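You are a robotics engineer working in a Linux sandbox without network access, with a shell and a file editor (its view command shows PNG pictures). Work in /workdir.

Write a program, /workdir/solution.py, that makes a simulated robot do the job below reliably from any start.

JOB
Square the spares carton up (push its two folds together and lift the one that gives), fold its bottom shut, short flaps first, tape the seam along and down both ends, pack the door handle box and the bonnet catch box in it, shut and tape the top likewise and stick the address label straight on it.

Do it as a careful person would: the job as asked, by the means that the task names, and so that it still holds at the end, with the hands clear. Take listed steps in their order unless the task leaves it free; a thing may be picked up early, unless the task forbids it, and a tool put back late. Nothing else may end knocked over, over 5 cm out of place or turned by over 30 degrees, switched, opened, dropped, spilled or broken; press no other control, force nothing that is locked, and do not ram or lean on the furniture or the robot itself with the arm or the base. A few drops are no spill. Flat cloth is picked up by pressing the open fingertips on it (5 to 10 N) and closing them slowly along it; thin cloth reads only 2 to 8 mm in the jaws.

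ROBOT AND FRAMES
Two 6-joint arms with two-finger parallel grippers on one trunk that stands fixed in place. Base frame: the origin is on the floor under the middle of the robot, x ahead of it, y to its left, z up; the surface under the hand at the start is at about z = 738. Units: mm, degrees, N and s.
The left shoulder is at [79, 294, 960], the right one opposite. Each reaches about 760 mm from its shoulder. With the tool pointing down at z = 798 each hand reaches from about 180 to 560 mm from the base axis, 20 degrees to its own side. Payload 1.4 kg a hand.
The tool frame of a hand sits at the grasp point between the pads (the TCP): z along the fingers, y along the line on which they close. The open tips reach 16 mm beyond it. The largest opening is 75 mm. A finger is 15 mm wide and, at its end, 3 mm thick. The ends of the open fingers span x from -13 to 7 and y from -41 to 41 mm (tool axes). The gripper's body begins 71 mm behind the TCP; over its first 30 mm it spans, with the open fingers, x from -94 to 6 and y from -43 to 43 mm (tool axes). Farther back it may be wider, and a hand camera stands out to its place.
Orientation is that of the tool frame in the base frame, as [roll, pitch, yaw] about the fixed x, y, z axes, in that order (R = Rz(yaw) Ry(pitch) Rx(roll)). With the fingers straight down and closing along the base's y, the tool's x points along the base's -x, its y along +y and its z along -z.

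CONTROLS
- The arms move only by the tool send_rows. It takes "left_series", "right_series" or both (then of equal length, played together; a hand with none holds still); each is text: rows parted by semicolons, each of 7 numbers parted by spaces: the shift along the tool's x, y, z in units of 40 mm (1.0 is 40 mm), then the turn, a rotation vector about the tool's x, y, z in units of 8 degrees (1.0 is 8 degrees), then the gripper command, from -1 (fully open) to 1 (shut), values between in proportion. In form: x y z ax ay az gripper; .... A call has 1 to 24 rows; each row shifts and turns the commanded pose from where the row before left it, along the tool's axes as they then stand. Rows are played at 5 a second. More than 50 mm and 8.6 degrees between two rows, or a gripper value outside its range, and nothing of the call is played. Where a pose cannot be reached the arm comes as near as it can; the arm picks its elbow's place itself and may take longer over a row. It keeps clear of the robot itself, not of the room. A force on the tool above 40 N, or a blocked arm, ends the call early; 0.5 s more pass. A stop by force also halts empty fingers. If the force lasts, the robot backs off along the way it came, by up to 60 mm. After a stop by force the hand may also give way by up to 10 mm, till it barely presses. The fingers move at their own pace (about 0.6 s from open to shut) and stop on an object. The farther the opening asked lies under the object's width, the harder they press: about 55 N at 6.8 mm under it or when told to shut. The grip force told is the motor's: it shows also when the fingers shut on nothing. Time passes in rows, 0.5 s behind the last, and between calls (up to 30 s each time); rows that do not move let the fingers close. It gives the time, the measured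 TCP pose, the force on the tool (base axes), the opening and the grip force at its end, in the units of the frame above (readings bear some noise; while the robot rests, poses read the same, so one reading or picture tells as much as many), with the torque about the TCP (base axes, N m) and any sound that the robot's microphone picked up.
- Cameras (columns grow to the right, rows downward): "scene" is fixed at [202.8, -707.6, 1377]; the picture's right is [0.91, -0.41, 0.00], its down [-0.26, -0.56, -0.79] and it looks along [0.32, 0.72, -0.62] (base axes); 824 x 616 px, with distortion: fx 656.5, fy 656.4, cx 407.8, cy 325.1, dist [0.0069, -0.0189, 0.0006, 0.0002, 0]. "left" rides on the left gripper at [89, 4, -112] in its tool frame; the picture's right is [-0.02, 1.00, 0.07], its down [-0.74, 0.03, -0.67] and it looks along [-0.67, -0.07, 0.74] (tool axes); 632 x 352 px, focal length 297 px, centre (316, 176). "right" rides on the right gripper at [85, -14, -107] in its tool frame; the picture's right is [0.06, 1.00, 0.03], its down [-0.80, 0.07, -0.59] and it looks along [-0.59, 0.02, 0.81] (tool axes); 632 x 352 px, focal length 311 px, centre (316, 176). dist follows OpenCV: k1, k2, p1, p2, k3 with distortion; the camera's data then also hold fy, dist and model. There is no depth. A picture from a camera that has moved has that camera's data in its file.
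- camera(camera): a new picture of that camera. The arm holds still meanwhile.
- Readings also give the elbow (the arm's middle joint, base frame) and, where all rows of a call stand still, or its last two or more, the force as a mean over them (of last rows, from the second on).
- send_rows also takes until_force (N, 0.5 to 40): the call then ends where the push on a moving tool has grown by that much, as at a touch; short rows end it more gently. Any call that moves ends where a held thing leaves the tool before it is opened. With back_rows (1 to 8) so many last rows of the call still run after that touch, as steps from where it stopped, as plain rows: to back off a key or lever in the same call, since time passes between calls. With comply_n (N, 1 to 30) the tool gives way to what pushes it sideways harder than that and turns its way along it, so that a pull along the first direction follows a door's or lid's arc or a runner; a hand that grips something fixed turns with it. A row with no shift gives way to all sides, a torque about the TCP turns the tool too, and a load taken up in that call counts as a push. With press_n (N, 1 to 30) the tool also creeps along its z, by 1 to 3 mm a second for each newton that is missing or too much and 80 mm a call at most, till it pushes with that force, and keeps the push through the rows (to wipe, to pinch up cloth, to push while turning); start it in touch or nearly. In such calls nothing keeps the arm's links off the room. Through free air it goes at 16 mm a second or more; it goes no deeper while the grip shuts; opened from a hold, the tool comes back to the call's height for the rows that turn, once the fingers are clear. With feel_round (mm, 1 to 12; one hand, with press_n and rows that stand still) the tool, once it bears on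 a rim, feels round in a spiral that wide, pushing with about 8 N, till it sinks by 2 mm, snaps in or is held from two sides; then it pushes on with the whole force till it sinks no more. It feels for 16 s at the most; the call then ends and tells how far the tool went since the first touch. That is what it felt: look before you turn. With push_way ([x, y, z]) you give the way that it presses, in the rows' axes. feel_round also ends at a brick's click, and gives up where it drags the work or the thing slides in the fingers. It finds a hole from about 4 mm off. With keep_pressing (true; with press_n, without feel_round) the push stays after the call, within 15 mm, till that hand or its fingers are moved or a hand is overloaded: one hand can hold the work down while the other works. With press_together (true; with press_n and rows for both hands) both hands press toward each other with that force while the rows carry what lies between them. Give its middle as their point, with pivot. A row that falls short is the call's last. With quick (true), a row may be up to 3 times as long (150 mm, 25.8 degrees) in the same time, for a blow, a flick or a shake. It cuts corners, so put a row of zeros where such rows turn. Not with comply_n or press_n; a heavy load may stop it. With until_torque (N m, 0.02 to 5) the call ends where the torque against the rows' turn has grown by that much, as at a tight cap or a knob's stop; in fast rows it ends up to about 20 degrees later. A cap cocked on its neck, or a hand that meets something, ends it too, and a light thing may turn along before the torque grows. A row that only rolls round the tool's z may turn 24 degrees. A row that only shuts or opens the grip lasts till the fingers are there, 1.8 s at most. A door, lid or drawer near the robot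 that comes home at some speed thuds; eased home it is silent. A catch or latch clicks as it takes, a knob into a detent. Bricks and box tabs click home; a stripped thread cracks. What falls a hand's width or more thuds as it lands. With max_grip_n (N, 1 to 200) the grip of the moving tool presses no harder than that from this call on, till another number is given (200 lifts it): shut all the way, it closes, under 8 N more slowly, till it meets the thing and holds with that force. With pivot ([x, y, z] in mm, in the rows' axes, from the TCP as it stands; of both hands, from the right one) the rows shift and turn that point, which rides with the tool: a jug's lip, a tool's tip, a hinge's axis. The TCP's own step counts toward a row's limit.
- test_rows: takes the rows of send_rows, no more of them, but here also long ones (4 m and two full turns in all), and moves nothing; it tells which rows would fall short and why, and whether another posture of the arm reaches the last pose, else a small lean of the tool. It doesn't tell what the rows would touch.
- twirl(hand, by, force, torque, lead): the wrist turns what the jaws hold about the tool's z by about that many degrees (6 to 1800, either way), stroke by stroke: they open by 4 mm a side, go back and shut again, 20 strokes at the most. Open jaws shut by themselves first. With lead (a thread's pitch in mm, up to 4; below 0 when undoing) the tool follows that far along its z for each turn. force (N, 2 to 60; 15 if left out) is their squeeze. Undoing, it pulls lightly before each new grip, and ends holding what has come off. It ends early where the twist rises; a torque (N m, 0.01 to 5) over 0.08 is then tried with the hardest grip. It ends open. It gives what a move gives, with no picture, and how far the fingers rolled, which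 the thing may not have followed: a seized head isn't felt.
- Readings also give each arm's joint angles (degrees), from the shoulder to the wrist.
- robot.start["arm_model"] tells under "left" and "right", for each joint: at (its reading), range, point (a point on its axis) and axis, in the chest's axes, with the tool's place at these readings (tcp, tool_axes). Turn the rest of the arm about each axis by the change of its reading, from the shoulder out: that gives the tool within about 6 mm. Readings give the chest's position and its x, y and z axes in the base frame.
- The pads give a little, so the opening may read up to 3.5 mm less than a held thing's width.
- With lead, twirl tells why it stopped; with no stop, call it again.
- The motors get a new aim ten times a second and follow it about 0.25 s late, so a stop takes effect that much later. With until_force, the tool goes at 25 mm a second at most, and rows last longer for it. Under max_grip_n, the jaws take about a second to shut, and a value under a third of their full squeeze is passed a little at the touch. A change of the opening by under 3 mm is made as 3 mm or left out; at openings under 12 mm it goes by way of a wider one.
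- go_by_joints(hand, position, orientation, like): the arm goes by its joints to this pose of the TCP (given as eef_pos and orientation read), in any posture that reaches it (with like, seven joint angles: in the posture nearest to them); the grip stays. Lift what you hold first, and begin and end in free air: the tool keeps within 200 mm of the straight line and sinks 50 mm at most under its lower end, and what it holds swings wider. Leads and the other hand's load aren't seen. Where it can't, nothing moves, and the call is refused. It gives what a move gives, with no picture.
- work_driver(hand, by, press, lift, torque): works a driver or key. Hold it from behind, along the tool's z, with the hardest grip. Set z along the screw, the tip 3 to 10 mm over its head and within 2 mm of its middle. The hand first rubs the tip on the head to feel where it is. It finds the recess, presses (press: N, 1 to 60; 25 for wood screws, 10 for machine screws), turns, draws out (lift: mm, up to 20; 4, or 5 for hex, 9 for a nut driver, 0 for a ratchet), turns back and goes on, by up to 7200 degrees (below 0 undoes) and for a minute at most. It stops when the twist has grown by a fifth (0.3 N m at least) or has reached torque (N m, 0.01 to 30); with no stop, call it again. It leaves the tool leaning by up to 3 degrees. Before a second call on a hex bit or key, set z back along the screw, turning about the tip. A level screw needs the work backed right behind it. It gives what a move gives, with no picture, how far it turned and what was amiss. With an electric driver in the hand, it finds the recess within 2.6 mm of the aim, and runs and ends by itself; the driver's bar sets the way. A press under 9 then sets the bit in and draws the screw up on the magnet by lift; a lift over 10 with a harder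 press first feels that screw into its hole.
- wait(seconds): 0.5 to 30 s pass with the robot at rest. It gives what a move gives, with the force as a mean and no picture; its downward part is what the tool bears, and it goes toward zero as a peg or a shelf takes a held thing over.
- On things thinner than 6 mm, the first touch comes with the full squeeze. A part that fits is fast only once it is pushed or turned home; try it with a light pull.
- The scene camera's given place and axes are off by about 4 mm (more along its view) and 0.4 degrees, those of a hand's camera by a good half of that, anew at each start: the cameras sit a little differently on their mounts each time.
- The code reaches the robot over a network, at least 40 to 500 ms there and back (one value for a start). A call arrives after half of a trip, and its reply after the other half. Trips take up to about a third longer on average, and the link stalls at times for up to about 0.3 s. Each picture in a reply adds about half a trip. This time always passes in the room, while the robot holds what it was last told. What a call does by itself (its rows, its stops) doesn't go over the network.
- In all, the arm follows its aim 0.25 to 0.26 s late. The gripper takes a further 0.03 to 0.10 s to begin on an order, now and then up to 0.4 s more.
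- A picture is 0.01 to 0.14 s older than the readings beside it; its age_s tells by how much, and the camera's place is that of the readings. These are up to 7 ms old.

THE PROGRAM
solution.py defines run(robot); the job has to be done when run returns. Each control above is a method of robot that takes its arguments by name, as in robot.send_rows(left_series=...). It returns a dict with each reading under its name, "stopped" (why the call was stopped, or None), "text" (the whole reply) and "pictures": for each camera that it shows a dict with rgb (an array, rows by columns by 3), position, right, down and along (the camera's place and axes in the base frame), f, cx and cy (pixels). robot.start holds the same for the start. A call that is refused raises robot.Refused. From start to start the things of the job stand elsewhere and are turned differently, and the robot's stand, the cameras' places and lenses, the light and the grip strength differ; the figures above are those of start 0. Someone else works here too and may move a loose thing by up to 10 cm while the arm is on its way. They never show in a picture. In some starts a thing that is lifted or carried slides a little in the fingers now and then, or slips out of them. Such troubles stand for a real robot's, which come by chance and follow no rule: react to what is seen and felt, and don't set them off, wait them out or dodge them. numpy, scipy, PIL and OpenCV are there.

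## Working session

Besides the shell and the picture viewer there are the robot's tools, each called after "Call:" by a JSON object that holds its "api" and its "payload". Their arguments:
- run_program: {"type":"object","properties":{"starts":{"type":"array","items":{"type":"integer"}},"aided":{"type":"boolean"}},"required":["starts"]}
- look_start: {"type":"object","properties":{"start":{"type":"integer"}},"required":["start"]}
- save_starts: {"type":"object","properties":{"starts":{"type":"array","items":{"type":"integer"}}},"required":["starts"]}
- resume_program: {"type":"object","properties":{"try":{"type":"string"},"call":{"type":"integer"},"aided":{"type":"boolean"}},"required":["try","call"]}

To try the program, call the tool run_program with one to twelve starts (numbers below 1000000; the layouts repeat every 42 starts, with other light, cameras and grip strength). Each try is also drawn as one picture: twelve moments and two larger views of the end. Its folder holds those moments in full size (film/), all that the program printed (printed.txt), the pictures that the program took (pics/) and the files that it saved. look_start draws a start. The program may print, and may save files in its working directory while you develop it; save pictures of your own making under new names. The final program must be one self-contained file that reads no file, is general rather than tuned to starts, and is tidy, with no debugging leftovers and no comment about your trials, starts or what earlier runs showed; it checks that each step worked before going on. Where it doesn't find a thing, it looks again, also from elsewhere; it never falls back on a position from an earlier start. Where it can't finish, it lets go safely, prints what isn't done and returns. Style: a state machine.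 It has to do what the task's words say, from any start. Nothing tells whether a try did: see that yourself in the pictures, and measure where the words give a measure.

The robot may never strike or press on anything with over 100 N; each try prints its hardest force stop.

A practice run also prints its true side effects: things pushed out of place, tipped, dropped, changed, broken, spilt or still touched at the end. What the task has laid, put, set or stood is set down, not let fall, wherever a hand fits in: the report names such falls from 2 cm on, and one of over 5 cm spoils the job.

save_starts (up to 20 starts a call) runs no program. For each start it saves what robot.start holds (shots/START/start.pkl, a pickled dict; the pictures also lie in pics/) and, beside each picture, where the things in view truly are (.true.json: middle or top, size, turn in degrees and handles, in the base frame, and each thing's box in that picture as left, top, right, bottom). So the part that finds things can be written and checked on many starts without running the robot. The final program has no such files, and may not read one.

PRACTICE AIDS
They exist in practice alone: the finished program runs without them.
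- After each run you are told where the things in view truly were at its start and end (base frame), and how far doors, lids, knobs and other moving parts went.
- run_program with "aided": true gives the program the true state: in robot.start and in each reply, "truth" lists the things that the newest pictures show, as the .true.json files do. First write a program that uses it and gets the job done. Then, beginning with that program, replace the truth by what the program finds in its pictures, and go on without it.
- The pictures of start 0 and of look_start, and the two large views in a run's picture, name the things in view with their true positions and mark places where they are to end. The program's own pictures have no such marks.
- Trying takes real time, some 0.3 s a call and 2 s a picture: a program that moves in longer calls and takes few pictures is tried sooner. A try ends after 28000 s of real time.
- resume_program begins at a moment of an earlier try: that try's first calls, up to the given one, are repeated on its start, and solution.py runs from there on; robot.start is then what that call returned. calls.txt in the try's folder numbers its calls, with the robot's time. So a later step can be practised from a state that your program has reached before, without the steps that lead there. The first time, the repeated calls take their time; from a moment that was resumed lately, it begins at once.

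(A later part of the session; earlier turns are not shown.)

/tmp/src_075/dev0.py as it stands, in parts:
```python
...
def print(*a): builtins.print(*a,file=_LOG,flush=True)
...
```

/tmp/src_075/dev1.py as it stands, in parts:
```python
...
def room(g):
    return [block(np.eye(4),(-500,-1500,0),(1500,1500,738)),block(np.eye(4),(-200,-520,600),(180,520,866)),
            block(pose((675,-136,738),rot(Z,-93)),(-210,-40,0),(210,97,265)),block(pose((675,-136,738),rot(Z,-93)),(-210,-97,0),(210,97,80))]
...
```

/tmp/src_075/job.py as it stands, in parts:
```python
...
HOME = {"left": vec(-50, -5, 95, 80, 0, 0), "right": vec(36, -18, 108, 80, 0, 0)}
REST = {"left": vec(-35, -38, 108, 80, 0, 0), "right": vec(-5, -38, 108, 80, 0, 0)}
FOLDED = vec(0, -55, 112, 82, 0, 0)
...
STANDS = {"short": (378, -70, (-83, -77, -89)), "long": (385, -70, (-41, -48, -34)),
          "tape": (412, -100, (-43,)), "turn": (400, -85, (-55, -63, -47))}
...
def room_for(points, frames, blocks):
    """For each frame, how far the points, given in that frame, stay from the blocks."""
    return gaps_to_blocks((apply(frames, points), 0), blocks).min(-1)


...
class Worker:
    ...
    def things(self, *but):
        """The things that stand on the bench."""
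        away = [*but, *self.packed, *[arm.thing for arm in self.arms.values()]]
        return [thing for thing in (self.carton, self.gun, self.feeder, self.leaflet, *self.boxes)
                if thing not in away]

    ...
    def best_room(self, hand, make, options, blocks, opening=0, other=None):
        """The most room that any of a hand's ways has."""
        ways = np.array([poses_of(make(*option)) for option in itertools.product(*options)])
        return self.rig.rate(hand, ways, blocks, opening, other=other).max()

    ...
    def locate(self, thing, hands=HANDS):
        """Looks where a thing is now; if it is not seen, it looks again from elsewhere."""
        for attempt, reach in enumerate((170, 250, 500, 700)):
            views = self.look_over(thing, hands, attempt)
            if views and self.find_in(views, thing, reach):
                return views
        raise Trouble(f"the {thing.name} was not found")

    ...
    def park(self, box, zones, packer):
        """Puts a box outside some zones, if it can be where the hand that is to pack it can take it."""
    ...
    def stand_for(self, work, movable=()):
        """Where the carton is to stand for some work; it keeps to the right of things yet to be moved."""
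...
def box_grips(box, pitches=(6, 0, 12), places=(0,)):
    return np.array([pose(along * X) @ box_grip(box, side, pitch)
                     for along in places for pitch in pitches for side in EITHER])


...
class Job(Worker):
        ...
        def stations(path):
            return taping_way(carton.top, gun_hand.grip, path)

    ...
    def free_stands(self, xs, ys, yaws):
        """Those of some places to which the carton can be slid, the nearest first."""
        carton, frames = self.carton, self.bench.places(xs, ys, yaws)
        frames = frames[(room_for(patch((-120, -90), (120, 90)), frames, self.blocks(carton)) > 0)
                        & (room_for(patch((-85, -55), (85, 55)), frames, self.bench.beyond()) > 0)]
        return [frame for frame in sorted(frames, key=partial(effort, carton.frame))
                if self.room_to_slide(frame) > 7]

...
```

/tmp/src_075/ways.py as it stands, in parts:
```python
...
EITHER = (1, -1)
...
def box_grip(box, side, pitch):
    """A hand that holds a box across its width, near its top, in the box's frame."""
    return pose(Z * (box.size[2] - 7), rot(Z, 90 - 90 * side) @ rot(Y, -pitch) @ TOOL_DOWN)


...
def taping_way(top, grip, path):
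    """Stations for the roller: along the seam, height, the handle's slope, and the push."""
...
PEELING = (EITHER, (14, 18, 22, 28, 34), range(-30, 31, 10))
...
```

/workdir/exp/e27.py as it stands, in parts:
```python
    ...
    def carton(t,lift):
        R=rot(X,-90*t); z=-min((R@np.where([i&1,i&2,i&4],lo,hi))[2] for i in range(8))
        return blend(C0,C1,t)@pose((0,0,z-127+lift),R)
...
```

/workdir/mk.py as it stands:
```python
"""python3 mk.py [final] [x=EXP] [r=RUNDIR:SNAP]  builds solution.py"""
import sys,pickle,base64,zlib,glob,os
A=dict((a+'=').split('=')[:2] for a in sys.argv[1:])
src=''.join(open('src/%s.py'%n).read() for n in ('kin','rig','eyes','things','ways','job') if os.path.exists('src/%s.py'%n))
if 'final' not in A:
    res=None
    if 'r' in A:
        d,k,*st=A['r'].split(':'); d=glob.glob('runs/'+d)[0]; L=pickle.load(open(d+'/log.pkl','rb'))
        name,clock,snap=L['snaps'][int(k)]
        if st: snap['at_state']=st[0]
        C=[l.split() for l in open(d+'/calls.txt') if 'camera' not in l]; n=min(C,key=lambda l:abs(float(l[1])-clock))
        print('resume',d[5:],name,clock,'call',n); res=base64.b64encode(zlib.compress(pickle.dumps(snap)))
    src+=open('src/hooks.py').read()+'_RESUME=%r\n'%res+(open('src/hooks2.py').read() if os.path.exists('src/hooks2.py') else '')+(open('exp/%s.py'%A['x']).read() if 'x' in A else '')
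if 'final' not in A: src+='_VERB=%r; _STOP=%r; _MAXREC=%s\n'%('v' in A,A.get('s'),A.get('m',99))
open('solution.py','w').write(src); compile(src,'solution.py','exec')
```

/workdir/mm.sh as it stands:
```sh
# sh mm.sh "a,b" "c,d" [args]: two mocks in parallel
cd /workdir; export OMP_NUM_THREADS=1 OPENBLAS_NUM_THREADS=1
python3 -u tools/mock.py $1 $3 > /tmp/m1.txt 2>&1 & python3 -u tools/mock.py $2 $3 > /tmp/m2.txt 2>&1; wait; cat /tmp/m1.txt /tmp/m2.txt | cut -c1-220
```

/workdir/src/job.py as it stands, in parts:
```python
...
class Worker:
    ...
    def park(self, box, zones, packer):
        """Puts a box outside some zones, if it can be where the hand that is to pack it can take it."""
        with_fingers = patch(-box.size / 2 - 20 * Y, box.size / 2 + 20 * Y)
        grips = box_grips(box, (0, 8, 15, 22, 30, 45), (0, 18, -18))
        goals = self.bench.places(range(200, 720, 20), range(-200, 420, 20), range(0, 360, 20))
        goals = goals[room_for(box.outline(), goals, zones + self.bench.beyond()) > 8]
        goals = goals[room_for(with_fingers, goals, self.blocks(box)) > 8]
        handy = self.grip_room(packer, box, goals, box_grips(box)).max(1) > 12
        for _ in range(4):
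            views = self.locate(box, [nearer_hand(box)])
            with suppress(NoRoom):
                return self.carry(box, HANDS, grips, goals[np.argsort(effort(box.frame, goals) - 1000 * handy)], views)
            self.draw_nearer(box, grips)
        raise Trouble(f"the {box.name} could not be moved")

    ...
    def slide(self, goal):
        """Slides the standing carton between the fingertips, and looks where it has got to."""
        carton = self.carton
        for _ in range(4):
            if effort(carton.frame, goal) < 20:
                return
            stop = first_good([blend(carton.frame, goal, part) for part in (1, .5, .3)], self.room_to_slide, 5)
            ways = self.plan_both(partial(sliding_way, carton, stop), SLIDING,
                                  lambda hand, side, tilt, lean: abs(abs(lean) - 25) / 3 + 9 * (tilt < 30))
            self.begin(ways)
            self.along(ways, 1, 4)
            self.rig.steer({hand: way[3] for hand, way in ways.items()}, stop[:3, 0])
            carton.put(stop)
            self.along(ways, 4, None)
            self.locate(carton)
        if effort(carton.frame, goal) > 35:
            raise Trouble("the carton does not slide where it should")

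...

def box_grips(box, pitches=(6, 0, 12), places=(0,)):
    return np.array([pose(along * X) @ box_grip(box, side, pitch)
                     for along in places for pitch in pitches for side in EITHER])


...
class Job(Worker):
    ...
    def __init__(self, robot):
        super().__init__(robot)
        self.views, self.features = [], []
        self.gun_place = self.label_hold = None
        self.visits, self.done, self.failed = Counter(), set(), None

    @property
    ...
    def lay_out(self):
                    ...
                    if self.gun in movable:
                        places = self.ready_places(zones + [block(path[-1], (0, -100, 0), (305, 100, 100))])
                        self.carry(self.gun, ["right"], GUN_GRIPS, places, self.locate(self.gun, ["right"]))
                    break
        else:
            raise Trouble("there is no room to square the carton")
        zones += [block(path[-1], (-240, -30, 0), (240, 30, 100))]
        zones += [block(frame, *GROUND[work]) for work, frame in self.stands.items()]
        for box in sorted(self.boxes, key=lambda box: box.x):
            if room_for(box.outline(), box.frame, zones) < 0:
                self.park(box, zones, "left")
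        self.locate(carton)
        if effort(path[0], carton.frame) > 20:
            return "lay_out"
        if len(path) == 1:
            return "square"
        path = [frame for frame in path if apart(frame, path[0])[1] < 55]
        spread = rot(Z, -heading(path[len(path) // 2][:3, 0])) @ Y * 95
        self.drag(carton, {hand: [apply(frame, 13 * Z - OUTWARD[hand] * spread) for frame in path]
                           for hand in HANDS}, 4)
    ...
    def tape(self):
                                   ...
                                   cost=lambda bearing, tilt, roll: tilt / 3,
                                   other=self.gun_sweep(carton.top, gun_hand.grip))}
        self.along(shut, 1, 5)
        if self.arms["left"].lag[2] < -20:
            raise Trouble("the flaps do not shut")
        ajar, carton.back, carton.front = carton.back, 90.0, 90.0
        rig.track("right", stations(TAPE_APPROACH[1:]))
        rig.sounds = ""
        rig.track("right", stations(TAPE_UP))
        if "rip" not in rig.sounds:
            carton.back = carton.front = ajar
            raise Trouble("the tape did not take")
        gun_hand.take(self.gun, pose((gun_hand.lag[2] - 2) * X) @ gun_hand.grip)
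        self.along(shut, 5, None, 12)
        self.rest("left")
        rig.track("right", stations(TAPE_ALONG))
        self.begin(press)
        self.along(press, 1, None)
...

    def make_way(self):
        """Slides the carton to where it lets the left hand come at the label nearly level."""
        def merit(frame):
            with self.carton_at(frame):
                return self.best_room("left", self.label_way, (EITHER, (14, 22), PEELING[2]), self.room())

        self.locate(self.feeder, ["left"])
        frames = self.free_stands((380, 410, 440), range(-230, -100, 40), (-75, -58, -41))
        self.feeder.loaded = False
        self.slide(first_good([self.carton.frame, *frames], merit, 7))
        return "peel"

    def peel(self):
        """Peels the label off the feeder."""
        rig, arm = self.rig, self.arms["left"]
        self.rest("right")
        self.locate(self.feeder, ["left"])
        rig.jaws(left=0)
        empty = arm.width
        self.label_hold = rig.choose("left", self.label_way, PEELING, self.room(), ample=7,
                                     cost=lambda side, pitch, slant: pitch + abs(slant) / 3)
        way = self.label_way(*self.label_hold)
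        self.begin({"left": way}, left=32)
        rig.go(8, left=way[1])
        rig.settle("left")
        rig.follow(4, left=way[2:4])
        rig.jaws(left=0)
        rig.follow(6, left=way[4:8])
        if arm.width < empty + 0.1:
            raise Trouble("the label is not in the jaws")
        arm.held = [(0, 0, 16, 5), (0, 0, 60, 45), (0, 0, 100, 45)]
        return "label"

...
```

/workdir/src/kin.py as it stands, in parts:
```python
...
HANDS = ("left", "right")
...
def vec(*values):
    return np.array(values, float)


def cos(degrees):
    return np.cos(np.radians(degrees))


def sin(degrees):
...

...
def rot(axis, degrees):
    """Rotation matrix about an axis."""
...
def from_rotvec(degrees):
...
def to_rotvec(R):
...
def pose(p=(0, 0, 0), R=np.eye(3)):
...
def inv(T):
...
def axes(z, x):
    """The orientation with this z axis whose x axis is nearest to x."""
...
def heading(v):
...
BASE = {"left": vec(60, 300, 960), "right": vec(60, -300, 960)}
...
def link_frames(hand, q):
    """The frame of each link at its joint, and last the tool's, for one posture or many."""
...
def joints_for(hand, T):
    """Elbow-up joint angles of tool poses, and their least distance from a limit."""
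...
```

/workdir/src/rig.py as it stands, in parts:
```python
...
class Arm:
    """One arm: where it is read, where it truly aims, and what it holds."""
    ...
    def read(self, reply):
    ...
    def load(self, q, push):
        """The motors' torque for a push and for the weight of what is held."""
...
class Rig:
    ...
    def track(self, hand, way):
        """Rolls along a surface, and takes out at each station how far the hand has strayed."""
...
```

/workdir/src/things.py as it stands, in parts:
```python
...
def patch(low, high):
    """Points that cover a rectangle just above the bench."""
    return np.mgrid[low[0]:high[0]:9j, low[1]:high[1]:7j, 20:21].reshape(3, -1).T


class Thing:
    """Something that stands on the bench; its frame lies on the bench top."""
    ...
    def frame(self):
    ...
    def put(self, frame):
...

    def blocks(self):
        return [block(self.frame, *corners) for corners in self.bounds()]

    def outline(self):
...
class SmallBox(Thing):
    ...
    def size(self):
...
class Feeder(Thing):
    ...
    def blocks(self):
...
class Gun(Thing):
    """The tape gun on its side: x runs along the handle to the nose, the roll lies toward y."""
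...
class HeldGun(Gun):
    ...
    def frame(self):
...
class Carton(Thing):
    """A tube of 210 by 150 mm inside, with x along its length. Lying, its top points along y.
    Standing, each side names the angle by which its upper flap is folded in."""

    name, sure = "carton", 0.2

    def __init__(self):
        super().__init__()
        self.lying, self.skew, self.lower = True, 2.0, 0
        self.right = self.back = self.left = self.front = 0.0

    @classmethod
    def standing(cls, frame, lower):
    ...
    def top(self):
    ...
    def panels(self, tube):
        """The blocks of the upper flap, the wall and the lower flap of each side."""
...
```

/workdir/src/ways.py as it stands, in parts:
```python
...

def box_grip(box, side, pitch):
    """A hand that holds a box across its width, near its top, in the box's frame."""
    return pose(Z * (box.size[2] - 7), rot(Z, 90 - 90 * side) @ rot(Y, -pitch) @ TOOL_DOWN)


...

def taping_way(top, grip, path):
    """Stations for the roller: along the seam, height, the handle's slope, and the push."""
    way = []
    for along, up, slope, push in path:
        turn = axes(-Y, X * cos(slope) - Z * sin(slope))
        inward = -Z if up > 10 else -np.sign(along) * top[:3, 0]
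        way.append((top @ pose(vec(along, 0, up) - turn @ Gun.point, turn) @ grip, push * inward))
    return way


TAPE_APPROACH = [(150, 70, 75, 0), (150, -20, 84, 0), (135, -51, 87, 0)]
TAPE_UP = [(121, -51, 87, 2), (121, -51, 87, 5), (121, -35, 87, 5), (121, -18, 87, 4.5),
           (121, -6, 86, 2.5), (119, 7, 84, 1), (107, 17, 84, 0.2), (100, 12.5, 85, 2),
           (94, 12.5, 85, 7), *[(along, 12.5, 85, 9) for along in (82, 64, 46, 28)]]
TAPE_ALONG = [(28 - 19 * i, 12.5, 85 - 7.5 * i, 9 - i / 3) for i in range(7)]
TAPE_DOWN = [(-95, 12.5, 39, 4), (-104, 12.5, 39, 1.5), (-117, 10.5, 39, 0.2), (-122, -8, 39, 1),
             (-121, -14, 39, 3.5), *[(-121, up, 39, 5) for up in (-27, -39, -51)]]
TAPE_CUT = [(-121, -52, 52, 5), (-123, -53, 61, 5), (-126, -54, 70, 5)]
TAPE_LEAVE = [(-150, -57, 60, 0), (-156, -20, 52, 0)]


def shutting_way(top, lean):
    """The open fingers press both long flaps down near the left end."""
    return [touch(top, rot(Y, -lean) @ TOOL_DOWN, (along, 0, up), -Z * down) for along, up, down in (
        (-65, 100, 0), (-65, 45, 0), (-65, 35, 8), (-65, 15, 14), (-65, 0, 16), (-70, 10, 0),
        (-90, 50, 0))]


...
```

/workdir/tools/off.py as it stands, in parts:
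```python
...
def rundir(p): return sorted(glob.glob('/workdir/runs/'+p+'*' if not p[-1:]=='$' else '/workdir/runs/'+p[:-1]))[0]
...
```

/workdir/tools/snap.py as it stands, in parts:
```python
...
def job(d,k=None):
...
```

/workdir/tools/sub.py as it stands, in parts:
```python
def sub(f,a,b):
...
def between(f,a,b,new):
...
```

```bash
cd /workdir && cat > /tmp/a.py <<'E'
exec(open('/workdir/tools/snap.py').read())
def J6(h,q):
    F=link_frames(h,q); T=F[-1]; J=np.zeros((6,6))
    for i in range(6):
        d=np.zeros(6); d[i]=1e-3; T2=link_frames(h,q+d)[-1]
        J[:3,i]=(T2[:3,3]-T[:3,3])/1000/np.radians(1e-3); J[3:,i]=np.radians(to_rotvec(T2[:3,:3]@T[:3,:3].T))/np.radians(1e-3)
    return J
def gain(h,q): return np.linalg.norm(np.linalg.inv(J6(h,q).T)[:3],axis=0)
for q in (vec(-16,20,131,-13,-5,-27),HOME['left'],REST['left'],FOLDED): print(q,gain('left',q),[ (f[:3,3]-BASE['left']).round() for f in link_frames('left',q)[3:]])
import re
for d in sorted(glob.glob('runs/07[0-9]*')+glob.glob('runs/06[0-9]*')):
    try: L=pickle.load(open(d+'/log.pkl','rb'))
    except Exception: continue
    for n,kw,r in L['calls']:
        if r.get('stopped') and 'force' in r['stopped']:
            for h in HANDS:
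                if h+'_series' in kw:
                    a=Arm(h,r); print(d[5:],r['clock'],h,a.read_joints.round(),gain(h,a.read_joints),r['stopped'][:60])
E
python3 /tmp/a.py; grep -n "def jacobian" -A12 src/kin.py
```

```text
[-16.  20. 131. -13.  -5. -27.] [3.  4.3 4.5 4.5 2.  2.3] [array([271., -78.,  63.]), array([318., -91.,   8.]), array([318., -91.,   8.]), array([ 386., -147., -140.])]
[-50.  -5.  95.  80.   0.   0.] [3.9 3.8 6.  4.  0.7 3.9] [array([ 156., -185.,  323.]), array([ 164., -195.,  250.]), array([ 164., -195.,  250.]), array([ 155., -184.,   79.])]
[-35. -38. 108.  80.   0.   0.] [9.6 3.8 5.3 4.  4.8 8.3] [array([ 55., -39., 348.]), array([ 85., -60., 284.]), array([ 85., -60., 284.]), array([122., -86., 118.])]
[  0. -55. 112.  82.   0.   0.] [39.9  3.8  5.1  4.  26.2 30.1] [array([-23.,   0., 335.]), array([ 25.,   0., 279.]), array([ 25.,   0., 279.]), array([101.,   0., 125.])]
060_start13 1555.1 left [-14.  33. 154. -67.  18. -98.] [3.9 6.  4.1 6.3 3.4 2.1] stopped in row 5 (left hand): the force on the tool passed i
064_start12 267.4 left [-28.  52.  93.   7. -30. -47.] [2.2 3.9 6.1 4.3 1.  2.3] stopped in row 7 (left hand): the force on the tool passed i
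064_start12 267.4 right [-39.  48. 100.  55.  32. -41.] [2.7 3.8 5.7 4.3 1.1 2.9] stopped in row 7 (left hand): the force on the tool passed i
064_start33 377.4 left [-60.  52. 107. -29.  -3.  93.] [2.3 3.8 5.3 4.  1.8 1.5] stopped in row 11 (right hand): the force on the tool passed
064_start33 377.4 right [-46.  64.  71.  64.  38. -21.] [2.2 4.5 8.1 5.1 0.7 2.7] stopped in row 11 (right hand): the force on the tool passed
064_start33 421.6 left [-55.  48. 117. -30.  -1.  97.] [2.6 3.9 4.9 4.1 1.8 1.8] stopped in row 7 (left hand): the force on the tool passed i
064_start33 421.6 right [-44.  62.  71.  64.  33. -31.] [2.2 4.5 8.1 5.  0.6 2.5] stopped in row 7 (left hand): the force on the tool passed i
064_start33 467.4 left [-55.  48. 118. -29.  -0.  97.] [2.6 3.9 4.9 4.1 1.8 1.9] stopped in row 8 (left hand): the force on the tool passed i
064_start33 467.4 right [-44.  63.  70.  65.  33. -32.] [2.2 4.6 8.2 5.1 0.7 2.5] stopped in row 8 (left hand): the force on the tool passed i
064_start33 499.7 left [-55.  48. 117. -29.   0.  97.] [2.6 3.9 4.9 4.1 1.8 1.9] stopped in row 8 (left hand): the force on the tool passed i
064_start33 499.7 right [-44.  62.  71.  64.  34. -32.] [2.2 4.5 8.1 5.  0.7 2.5] stopped in row 8 (left hand): the force on the tool passed i
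064_start33 542.1 left [-54.  48. 117. -29.  -1.  97.] [2.6 3.9 4.9 4.1 1.8 1.9] stopped in row 7 (left hand): the force on the tool passed i
064_start33 542.1 right [-44.  62.  71.  64.  34. -32.] [2.2 4.5 8.1 5.  0.7 2.5] stopped in row 7 (left hand): the force on the tool passed i
068_start1 625.0 left [-44.  29.  82.  59.  -9. -57.] [2.4 4.1 7.  4.3 0.5 2.4] stopped in row 13 (right hand): the force on the tool passed
068_start1 625.0 right [ 14.   6. 104.  56.   9.  10.] [3.2 3.8 5.5 4.  0.7 3.1] stopped in row 13 (right hand): the force on the tool passed
073_start10 1458.8 left [-13.  62.  52.  53.  -9.  38.] [ 1.9  6.1 11.8  6.4  0.4  1.9] stopped in row 1 (left hand): the force on the tool passed i
075_start16 326.5 left [-34.  61.  74.  -1.   1.  -2.] [1.9 4.4 7.7 4.6 1.4 1.3] stopped in row 24 (left hand): the force on the tool passed 
075_start16 806.3 left [-40.  74.  49.  14.   4.  -7.] [ 1.8  6.6 13.   7.   1.2  1.3] stopped in row 24 (left hand): the force on the tool passed 
075_start8 1969.7 left [-16.  21. 131. -12.  -5. -27.] [3.  4.3 4.5 4.5 2.  2.3] stopped in row 15 (left hand): the force on the tool passed 
158:def jacobian(hand, q, point):
159-    """Motion of a point of the tool (m per radian) and its turn, for each joint."""
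160-    frames = link_frames(hand, q)
161-    turn = np.array([F[:3, :3] @ a for F, a in zip(frames, JOINT_AXES)])
162-    arm = np.array([point - F[:3, 3] for F in frames[:6]]) / 1000
163-    return np.hstack([np.cross(turn, arm), turn])
164-
165-
166-def droop(hand, q, load=0):
167-    """How far the arm's own weight and a load on the motors bend each joint beyond its reading."""
168-    frames = link_frames(hand, q)
169-    middles = np.array([apply(F, middle) for F, middle in zip(frames, LINK_MIDDLES)])
170-    torque = np.array([LINK_WEIGHTS[i:] @ (middles[i:] - F[:3, 3]) @ np.cross(F[:3, :3] @ axis, Z)
```

```bash
cd /workdir && cat > /tmp/a.py <<'E'
exec(open('/workdir/tools/snap.py').read())
d='075_start8$'
L=pickle.load(open(rundir(d)+'/log.pkl','rb'))
k=[i for i,s in enumerate(L['snaps']) if s[1]<1969][-1]; print(k,L['snaps'][k][:2])
J=job(d,k)
print(J.bench.frame[:3,3],heading(J.bench.frame[:3,0]),[(t.name,round(t.x),round(t.y),round(t.yaw)) for t in J.things()])
T=J.arms['left'].command; t0=L['snaps'][k][1]
for n,kw,r in L['calls']:
    if t0+.01<r.get('clock',0)<1971 and 'left_series' in kw:
        for i,row in enumerate(kw['left_series'].split(';')):
            v=np.array(row.split(),float); T=T@pose(v[:3]*40,from_rotvec(v[3:6]*8))
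            if r['clock']>1962:
                q,m=joints_for('left',T); print(r['clock'],i+1,q.round(),round(float(m)),T[:3,3].round(),v[6])
        if r['stopped']: print(r['text'][:1200])
E
python3 /tmp/a.py
```

```text
30 ('peel', 1951.8)
[148.8 410.5 726.9] 5.0 [('carton', 411, -102, -46), ('tape gun', 467, -541, 29), ('address label', 534, 171, -70), ('leaflet', 752, -53, -85)]
1963.8 1 [   8.    9.  117.   25.  -38. -102.] 16 [463. 220. 968.] 1.0
1965.0 1 [   8.    9.  117.   25.  -38. -102.] 16 [463. 220. 968.] 0.14667
1969.7 1 [  6.  10. 119.  22. -35. -96.] 22 [463. 211. 954.] 0.14667
1969.7 2 [  4.  11. 120.  18. -33. -90.] 28 [461. 203. 939.] 0.14667
1969.7 3 [  2.  12. 121.  15. -30. -84.] 34 [460. 195. 924.] 0.14667
1969.7 4 [  0.  13. 122.  12. -27. -78.] 40 [458. 188. 910.] 0.14667
1969.7 5 [ -2.  14. 123.   9. -25. -72.] 46 [457. 182. 896.] 0.14667
1969.7 6 [ -3.  15. 124.   6. -22. -67.] 51 [455. 176. 882.] 0.14667
1969.7 7 [ -5.  16. 125.   2. -19. -61.] 50 [453. 171. 869.] 0.14667
1969.7 8 [ -7.  17. 126.  -1. -17. -55.] 49 [452. 167. 856.] 0.14667
1969.7 9 [ -9.  18. 128.  -4. -14. -49.] 47 [450. 163. 844.] 0.14667
1969.7 10 [-11.  19. 129.  -7. -12. -43.] 46 [449. 159. 833.] 0.14667
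1969.7 11 [-13.  20. 130. -10.  -9. -37.] 45 [447. 157. 822.] 0.14667
1969.7 12 [-15.  22. 131. -14.  -6. -32.] 44 [446. 154. 813.] 0.14667
1969.7 13 [-17.  23. 132. -17.  -4. -26.] 43 [445. 152. 805.] 0.14667
1969.7 14 [-19.  24. 133. -20.  -1. -20.] 42 [443. 150. 797.] 0.14667
1969.7 15 [-21.  25. 134. -23.   2. -14.] 41 [442. 149. 791.] 0.14667
1969.7 16 [-23.  26. 135. -26.   4.  -8.] 40 [441. 148. 786.] 0.14667
1969.7 17 [-25.  27. 137. -29.   7.  -2.] 38 [440. 146. 782.] 0.14667
1969.7 18 [-26.  28. 138. -33.  10.   3.] 37 [438. 145. 779.] 0.14667
1969.7 19 [-28.  29. 138. -36.  12.   9.] 37 [441. 146. 778.] 0.14667
1969.7 20 [-29.  30. 139. -39.  14.  14.] 36 [443. 147. 778.] 0.14667
1969.7 21 [-30.  31. 140. -43.  16.  19.] 35 [445. 148. 778.] 0.14667
1969.7 22 [-31.  33. 140. -46.  19.  24.] 35 [447. 148. 780.] 0.14667
1969.7 23 [-32.  34. 141. -49.  21.  29.] 34 [448. 149. 781.] 0.14667
1969.7 24 [-33.  35. 141. -53.  23.  34.] 34 [448. 149. 784.] 0.14667
clock: 1969.7
left_eef_pos: [446.7, 154.2, 818.9]
left_orientation: [-153.9, 34.4, -163.0]
left_force: [-1.4, 0.9, 0.5]
left_moment: [0.06, 0.02, -0.02]
left_width: 31.9
left_grasp_force: 0.0
left_joint angles: [15.7, 20.3, 0.0, 130.9, -13.1, 84.5, 26.7]
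left_elbow: [166.9, 270.0, 1208.1]
right_eef_pos: [230.8, -311.7, 1090.8]
right_orientation: [-178.1, 34.7, 179.6]
right_force: [0.2, -0.5, -1.0]
right_moment: [-0.01, -0.03, 0.02]
right_width: 74.8
right_grasp_force: 0.0
right_joint angles: [-2.9, -36.8, 0.0, 106.3, 75.7, 90.5, -2.0]
right_elbow: [-77.9, -292.9, 1170.9]
left joints allow a turn about the tool's z of: [150.0, -90.0]
chest position: [0.1, 0.0, 959.9]
chest axes: [[1.0, 0.0, 0.0], [0.0, 1.0, 0.0], [0.0, 0.0, 1.0]]
stops so far: 1, the hardest at 40 N
stopped in row 15 (left hand): the force on the tool passed its limit at 40 N (the readings are from after the stop); the commanded pose is now the measured one
```

```bash
cd /workdir && cat > /tmp/e.py <<'E'
exec(open('/workdir/tools/sub.py').read())
# label is an obstacle until it is peeled
sub('job','''                return self.best_room("left", self.label_way, (EITHER, (14, 22), PEELING[2]), self.room())

        self.locate(self.feeder, ["left"])
        frames = self.free_stands((380, 410, 440), range(-230, -100, 40), (-75, -58, -41))
        self.feeder.loaded = False
''','''                return self.best_room("left", self.label_way, (EITHER, (14, 22), PEELING[2]),
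                                      self.label_room())

        self.locate(self.feeder, ["left"])
        frames = self.free_stands((380, 410, 440), range(-230, -100, 40), (-75, -58, -41))
''')
sub('job','''    def make_way(self):''','''    def label_room(self):
        return self.room(self.feeder) + Thing.blocks(self.feeder)

    def make_way(self):''')
sub('job','PEELING, self.room(), ample=7,','PEELING, self.label_room(), ample=7,')
sub('job','''        arm.held = [(0, 0, 16, 5), (0, 0, 60, 45), (0, 0, 100, 45)]
''','''        arm.held, self.feeder.loaded = [(0, 0, 16, 5), (0, 0, 60, 45), (0, 0, 100, 45)], False
''')
# flat carton is an obstacle
sub('things','7j, 20:21]','7j, 8:9]')
sub('things','''    def blocks(self):
        return self.panels(self.tube)
''','''    def blocks(self):
        return super().blocks() if self.skew < 20 else self.panels(self.tube)
''')
sub('things','name, sure = "carton", 0.2','name, size, sure = "carton", (364, 254, 14), 0.2')
# boxes that cannot be moved stay
sub('job','''        self.gun_place = self.label_hold = None
''','''        self.gun_place = self.label_hold = None
        self.movable = list(self.boxes)
''')
sub('job','''        carton = self.carton
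        self.stands = self.stands or {work: self.stand_for(work, [*self.boxes, self.gun]) for work in STANDS}
        for margin, movable in itertools.product((18, 10, 4), (self.boxes, [*self.boxes, self.gun])):
''','''        carton, boxes = self.carton, self.movable
        self.stands = self.stands or {work: self.stand_for(work, [*boxes, self.gun]) for work in STANDS}
        for margin, movable in itertools.product((18, 10, 4), (boxes, [*boxes, self.gun])):
''')
sub('job','''        for box in sorted(self.boxes, key=lambda box: box.x):
            if room_for(box.outline(), box.frame, zones) < 0:
                self.park(box, zones, "left")
''','''        for box in sorted(boxes, key=lambda box: box.x):
            try:
                if room_for(box.outline(), box.frame, zones) < 0:
                    self.park(box, zones, "left")
            except NoRoom:
                boxes.remove(box)
                self.stands = {}
                return "lay_out"
''')
sub('job','''def box_grips(box, pitches=(6, 0, 12), places=(0,)):
    return np.array([pose(along * X) @ box_grip(box, side, pitch)
                     for along in places for pitch in pitches for side in EITHER])
''','''def box_grips(box, pitches=(6, 0, 12), places=(0,), rolls=(0,)):
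    return np.array([pose(along * X) @ box_grip(box, side, pitch, roll)
                     for roll, along, pitch, side in itertools.product(rolls, places, pitches, EITHER)])
''')
sub('job','box_grips(box, (0, 8, 15, 22, 30, 45), (0, 18, -18))','box_grips(box, (0, 8, 15, 22, 30, 45), (0, 18, -18), (0, 12, -12))')
sub('ways','def box_grip(box, side, pitch):','def box_grip(box, side, pitch, roll):')
sub('ways','pose(Z * (box.size[2] - 7), rot(Z, 90 - 90 * side)','pose(Z * (box.size[2] - 7), rot(X, roll) @ rot(Z, 90 - 90 * side)')
# taping
between('ways','def taping_way','def shutting_way','''def taping_way(top, grip, path):
    """Stations for the roller: along the seam, height, the handle's slope, and the push."""
    way = []
    for along, up, slope, push in path:
        turn = axes(-Y, X * cos(slope) - Z * sin(slope))
        inward = -Z - 0.15 * X * (along > 50) if up > 10 else -np.sign(along) * X
        way.append((top @ pose(vec(along, 0, up) - turn @ Gun.point, turn) @ grip,
                    push * top[:3, :3] @ inward))
    return way


TAPE_APPROACH = [(150, 70, 75, 0), (150, -20, 84, 0), (135, -47, 87, 0)]
TAPE_START = [(121, -46, 87, 2), (121, -46, 87, 5), (121, -32, 87, 5)]
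TAPE_UP = [(121, -18, 87, 4.5), (121, -6, 86, 2.5), (119, 7, 84, 1), (107, 17, 84, 0.2),
           *[(along, 12.5, 85, push) for along, push in ((99, 2), (88, 3.5), (76, 6), (62, 9), (46, 9), (28, 9))]]
TAPE_ALONG = [(28 - 19 * i, 12.5, 85 - 7.5 * i, 9 - i / 3) for i in range(7)]
TAPE_DOWN = [(-95, 12.5, 39, 4), (-104, 12.5, 39, 1.5), (-117, 10.5, 39, 0.2), (-122, -8, 39, 1),
             (-121, -14, 39, 3.5), *[(-121, up, 39, 5) for up in (-27, -39, -50)]]
TAPE_CUT = [(-121, -51, 52, 5), (-123, -52, 61, 5), (-126, -53, 70, 5)]
TAPE_LEAVE = [(-150, -57, 60, 0), (-156, -20, 52, 0)]


''')
sub('job','''        rig.track("right", stations(TAPE_UP))
''','''        rig.track("right", stations(TAPE_START))
        carton.put(carton.frame @ pose(np.clip(5.5 - gun_hand.lag @ carton.frame[:3, 0], -9, 9) * X))
        rig.track("right", stations(TAPE_UP))
''')
E
python3 /tmp/e.py && cat tools/mock.py | head -80; grep -n "def gaps_to_blocks" -A16 src/kin.py
```

```text
"""python3 tools/mock.py STARTS [v] [s=STOP] : plans the whole job with perfect perception and an ideal robot"""
import sys,traceback
exec(open('/workdir/tools/layouts.py').read())
for _n in ('ways','job'): exec(compile(open('/workdir/src/%s.py'%_n).read(),'/workdir/src/%s.py'%_n,'exec'))
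class Mock:
    Refused=KeyError
    def __init__(s,k): s.start=pickle.load(open(f'/workdir/shots/{k}/start.pkl','rb')); s.t=0; s.calls=0; s.pics=0
    def reply(s):
        r=dict(stopped=None,text='',heard='rip snap'); s.calls+=1
        for h,a in s.job.arms.items():
            q=a.joints; T=shifted(link_frames(h,q-droop(h,q,a.load(q,a.push)))[-1],0.5*a.push); r[h+'_eef_pos']=T[:3,3]; r[h+'_orientation']=Rotation.from_matrix(T[:3,:3]).as_euler('xyz',degrees=True)
            w=a.opening; j=s.job; r[h+'_force']=np.zeros(3)
            for t in (j.gun,*j.boxes):
                if j.leaflet and (a.thing is t or (t in j.things() and gaps_to_blocks((a.aim[:3,3],0),t.blocks())<0)): w=max(w,t.girth-1)
            if w==0 and j.leaflet and gaps_to_blocks((a.aim[:3,3],0),j.carton.blocks())<25: w=3
            r[h+'_width']=w; r[h+'_joint angles']=[0]*7
        return r
    def send_rows(s,**k): s.t+=0.7+0.2*max(v.count(';')+1 for n,v in k.items() if 'series' in n); return s.reply()
    def wait(s,seconds): s.t+=seconds+.2; return s.reply()
def _look(self,*c): self.rig.wait(.5); self.rig.robot.pics+=len(c); return list(c)
Eyes.look=_look; Worker.find_in=lambda *a,**k:True
if os.path.exists('/workdir/tools/mock2.py'): exec(open('/workdir/tools/mock2.py').read())
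def make(k):
    m=Mock(k%42); j=m.job=Job(m); j.come_home(); f='/workdir/v/survey%d.pkl'%(k%42)
    if os.path.exists(f):
        S=pickle.load(open(f,'rb')); j.leaflet=object.__new__(Leaflet); j.bench=object.__new__(Bench)
        for t,v in zip((j.carton,j.gun,j.feeder,j.leaflet,j.bench,*j.boxes),(S['carton'],S['gun'],S['feeder'],S['leaflet'],S['bench'],*S['boxes'])): vars(t).update({a:b for a,b in v.items() if a[:2]!='__'})
    else:
        A=layout(k%42); j.bench=A['bench']; j.carton=A['carton']; j.boxes=[A['door'],A['bonnet']]; j.feeder=A.get('feeder') or Feeder(); j.gun=A.get('gun') or Gun(); j.leaflet=A.get('leaflet') or object.__new__(Leaflet)
        for n,t,p in (('feeder',j.feeder,(360,-150,0,-100)),('gun',j.gun,(260,-910,0,-10)),('leaflet',j.leaflet,(560,-500,0,-92))):
            if n not in A: t.put(j.bench.frame@level(*p))
    if k>=42:
        R=np.random.default_rng(k); G=pose((400,-100,0))@level(*R.uniform(-12,12,2),R.uniform(-8,8),R.uniform(-2,2))@pose((-400,100,0))
        for t in j.things(): t.put(G@t.frame)
        j.bench.frame=G@j.bench.frame; j.bench.plane=j.bench.plane+Z*G[2,3]
    j.gun_place=j.gun.frame; j.waiting=list(j.boxes)
    return m,j
def keep_surveys():
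    for d in sorted(glob.glob('/workdir/runs/*/log.pkl')):
        if int(d.split('/')[-2][:3])<49: continue
        f='/workdir/v/survey%d.pkl'%(int(d.split('start')[1].split('/')[0].split('_')[0])%42)
        if not os.path.exists(f):
            S=pickle.load(open(d,'rb'))['snaps']
            if len(S)>2 and S[0][0]=='come_home' and S[2][0]=='lay_out': pickle.dump(S[2][2],open(f,'wb'))
if __name__=='__main__' and len(sys.argv)>1:
    keep_surveys(); A=dict((a+'=').split('=')[:2] for a in sys.argv[2:])
    if 'v' in A:
        _c=Rig.choose
        def ch(self,h,mk,o,b,cost=None,**k):
            r=_c(self,h,mk,o,b,*([cost] if cost else []),**k); print('   choose',h,r if np.ndim(r[0])==0 else '',self.rate(h,np.array([poses_of(mk(*r))]),b,**k)); return r
        Rig.choose=ch
    for k in eval('['+sys.argv[1]+']'):
        m,j=make(k); state='lay_out'; t0=time.time(); seq=[]
        try:
            while state and hasattr(j,state) and state!=A.get('s') and len(seq)<40:
                if 'v' in A: print(state,round(m.t))
                seq.append(state); state=j.step(state)
            print(k,'ok',state,'t%.0f calls %d pics %d cpu %.0f'%(m.t,m.calls,m.pics,time.time()-t0),'lay_outs',seq.count('lay_out'))
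        except Exception as e:
            exec(open('/workdir/tools/plan.py').read()); cv2.imwrite('/tmp/fail%d.png'%k,cv2.putText(plan_view(j,S=.3),str(k),(5,20),0,.7,(0,0,0))); m.job=None; j.rig.robot=None; pickle.dump(j,open('/tmp/fail%d.pkl'%k,'wb'))
            print(k,'FAIL',state,len(seq),repr(e)[:70],' '.join('%s:%d'%(f.name,f.lineno) for f in traceback.extract_tb(e.__traceback__)[2:6]))
211:def gaps_to_blocks(balls, blocks):
212-    centres, radii = balls
213-    gap = np.full(centres.shape[:-1], 999.0)
214-    for frame, half in blocks:
215-        beyond = np.abs((centres - frame[:3, 3]) @ frame[:3, :3]) - half
216-        gap = np.minimum(gap, np.linalg.norm(np.maximum(beyond, 0), axis=-1)
217-                         + np.minimum(beyond.max(-1), 0))
218-    return gap - radii
219-
220-
221-def gap_between(a, b):
222-    distance = np.sqrt(sum((a[0][..., :, None, i] - b[0][..., None, :, i]) ** 2 for i in range(3)))
223-    return (distance - a[1][:, None] - b[1]).min((-1, -2))
```

```bash
cd /workdir && sed -i 's/j.waiting=list(j.boxes)/j.waiting=list(j.boxes); j.movable=list(j.boxes)/' tools/mock.py && sh mm.sh 16,1,33,4,22,25 10,21,36,12,34,39 s=square
```

```text
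16 ok square t103 calls 67 pics 13 cpu 12 lay_outs 2
1 ok square t104 calls 66 pics 13 cpu 12 lay_outs 2
33 ok square t106 calls 64 pics 12 cpu 27 lay_outs 2
4 ok square t141 calls 86 pics 19 cpu 22 lay_outs 3
22 ok square t74 calls 48 pics 11 cpu 9 lay_outs 2
25 ok square t78 calls 47 pics 11 cpu 6 lay_outs 2
10 ok square t130 calls 88 pics 23 cpu 71 lay_outs 4
21 ok square t75 calls 47 pics 11 cpu 4 lay_outs 2
36 ok square t78 calls 47 pics 11 cpu 8 lay_outs 2
12 ok square t72 calls 47 pics 11 cpu 6 lay_outs 2
34 FAIL lay_out 1 Trouble('there is no room to square the carton') lay_out:501
39 ok square t103 calls 68 pics 17 cpu 16 lay_outs 3
```

```bash
cd /workdir; ls v/survey*.pkl | sed 's/[^0-9]//g' | sort -n | tr '\n' ' '; cp /tmp/fail34.png v/a.png
```

```text
0 1 2 3 4 5 6 7 8 9 10 11 12 13 14 15 16 17 18 19 20 21 22 24 33 36 38 
```

View /workdir/v/a.png

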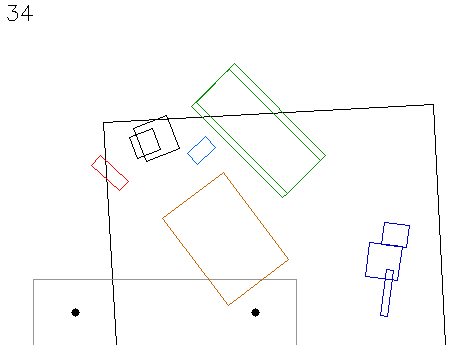

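```bash
cd /workdir && sh mm.sh 8 16 && python3 mk.py m=4 && rm -rf /tmp/src_076 && cp -r src /tmp/src_076 && python3 -c "import ast;ast.parse(open('solution.py').read())" && df -h /workdir | tail -1
```

```text
8 ok None t1348 calls 648 pics 98 cpu 45 lay_outs 1
16 ok None t1361 calls 667 pics 104 cpu 47 lay_outs 2
/dev/vda        252G  5.1G   77G   7% /
```

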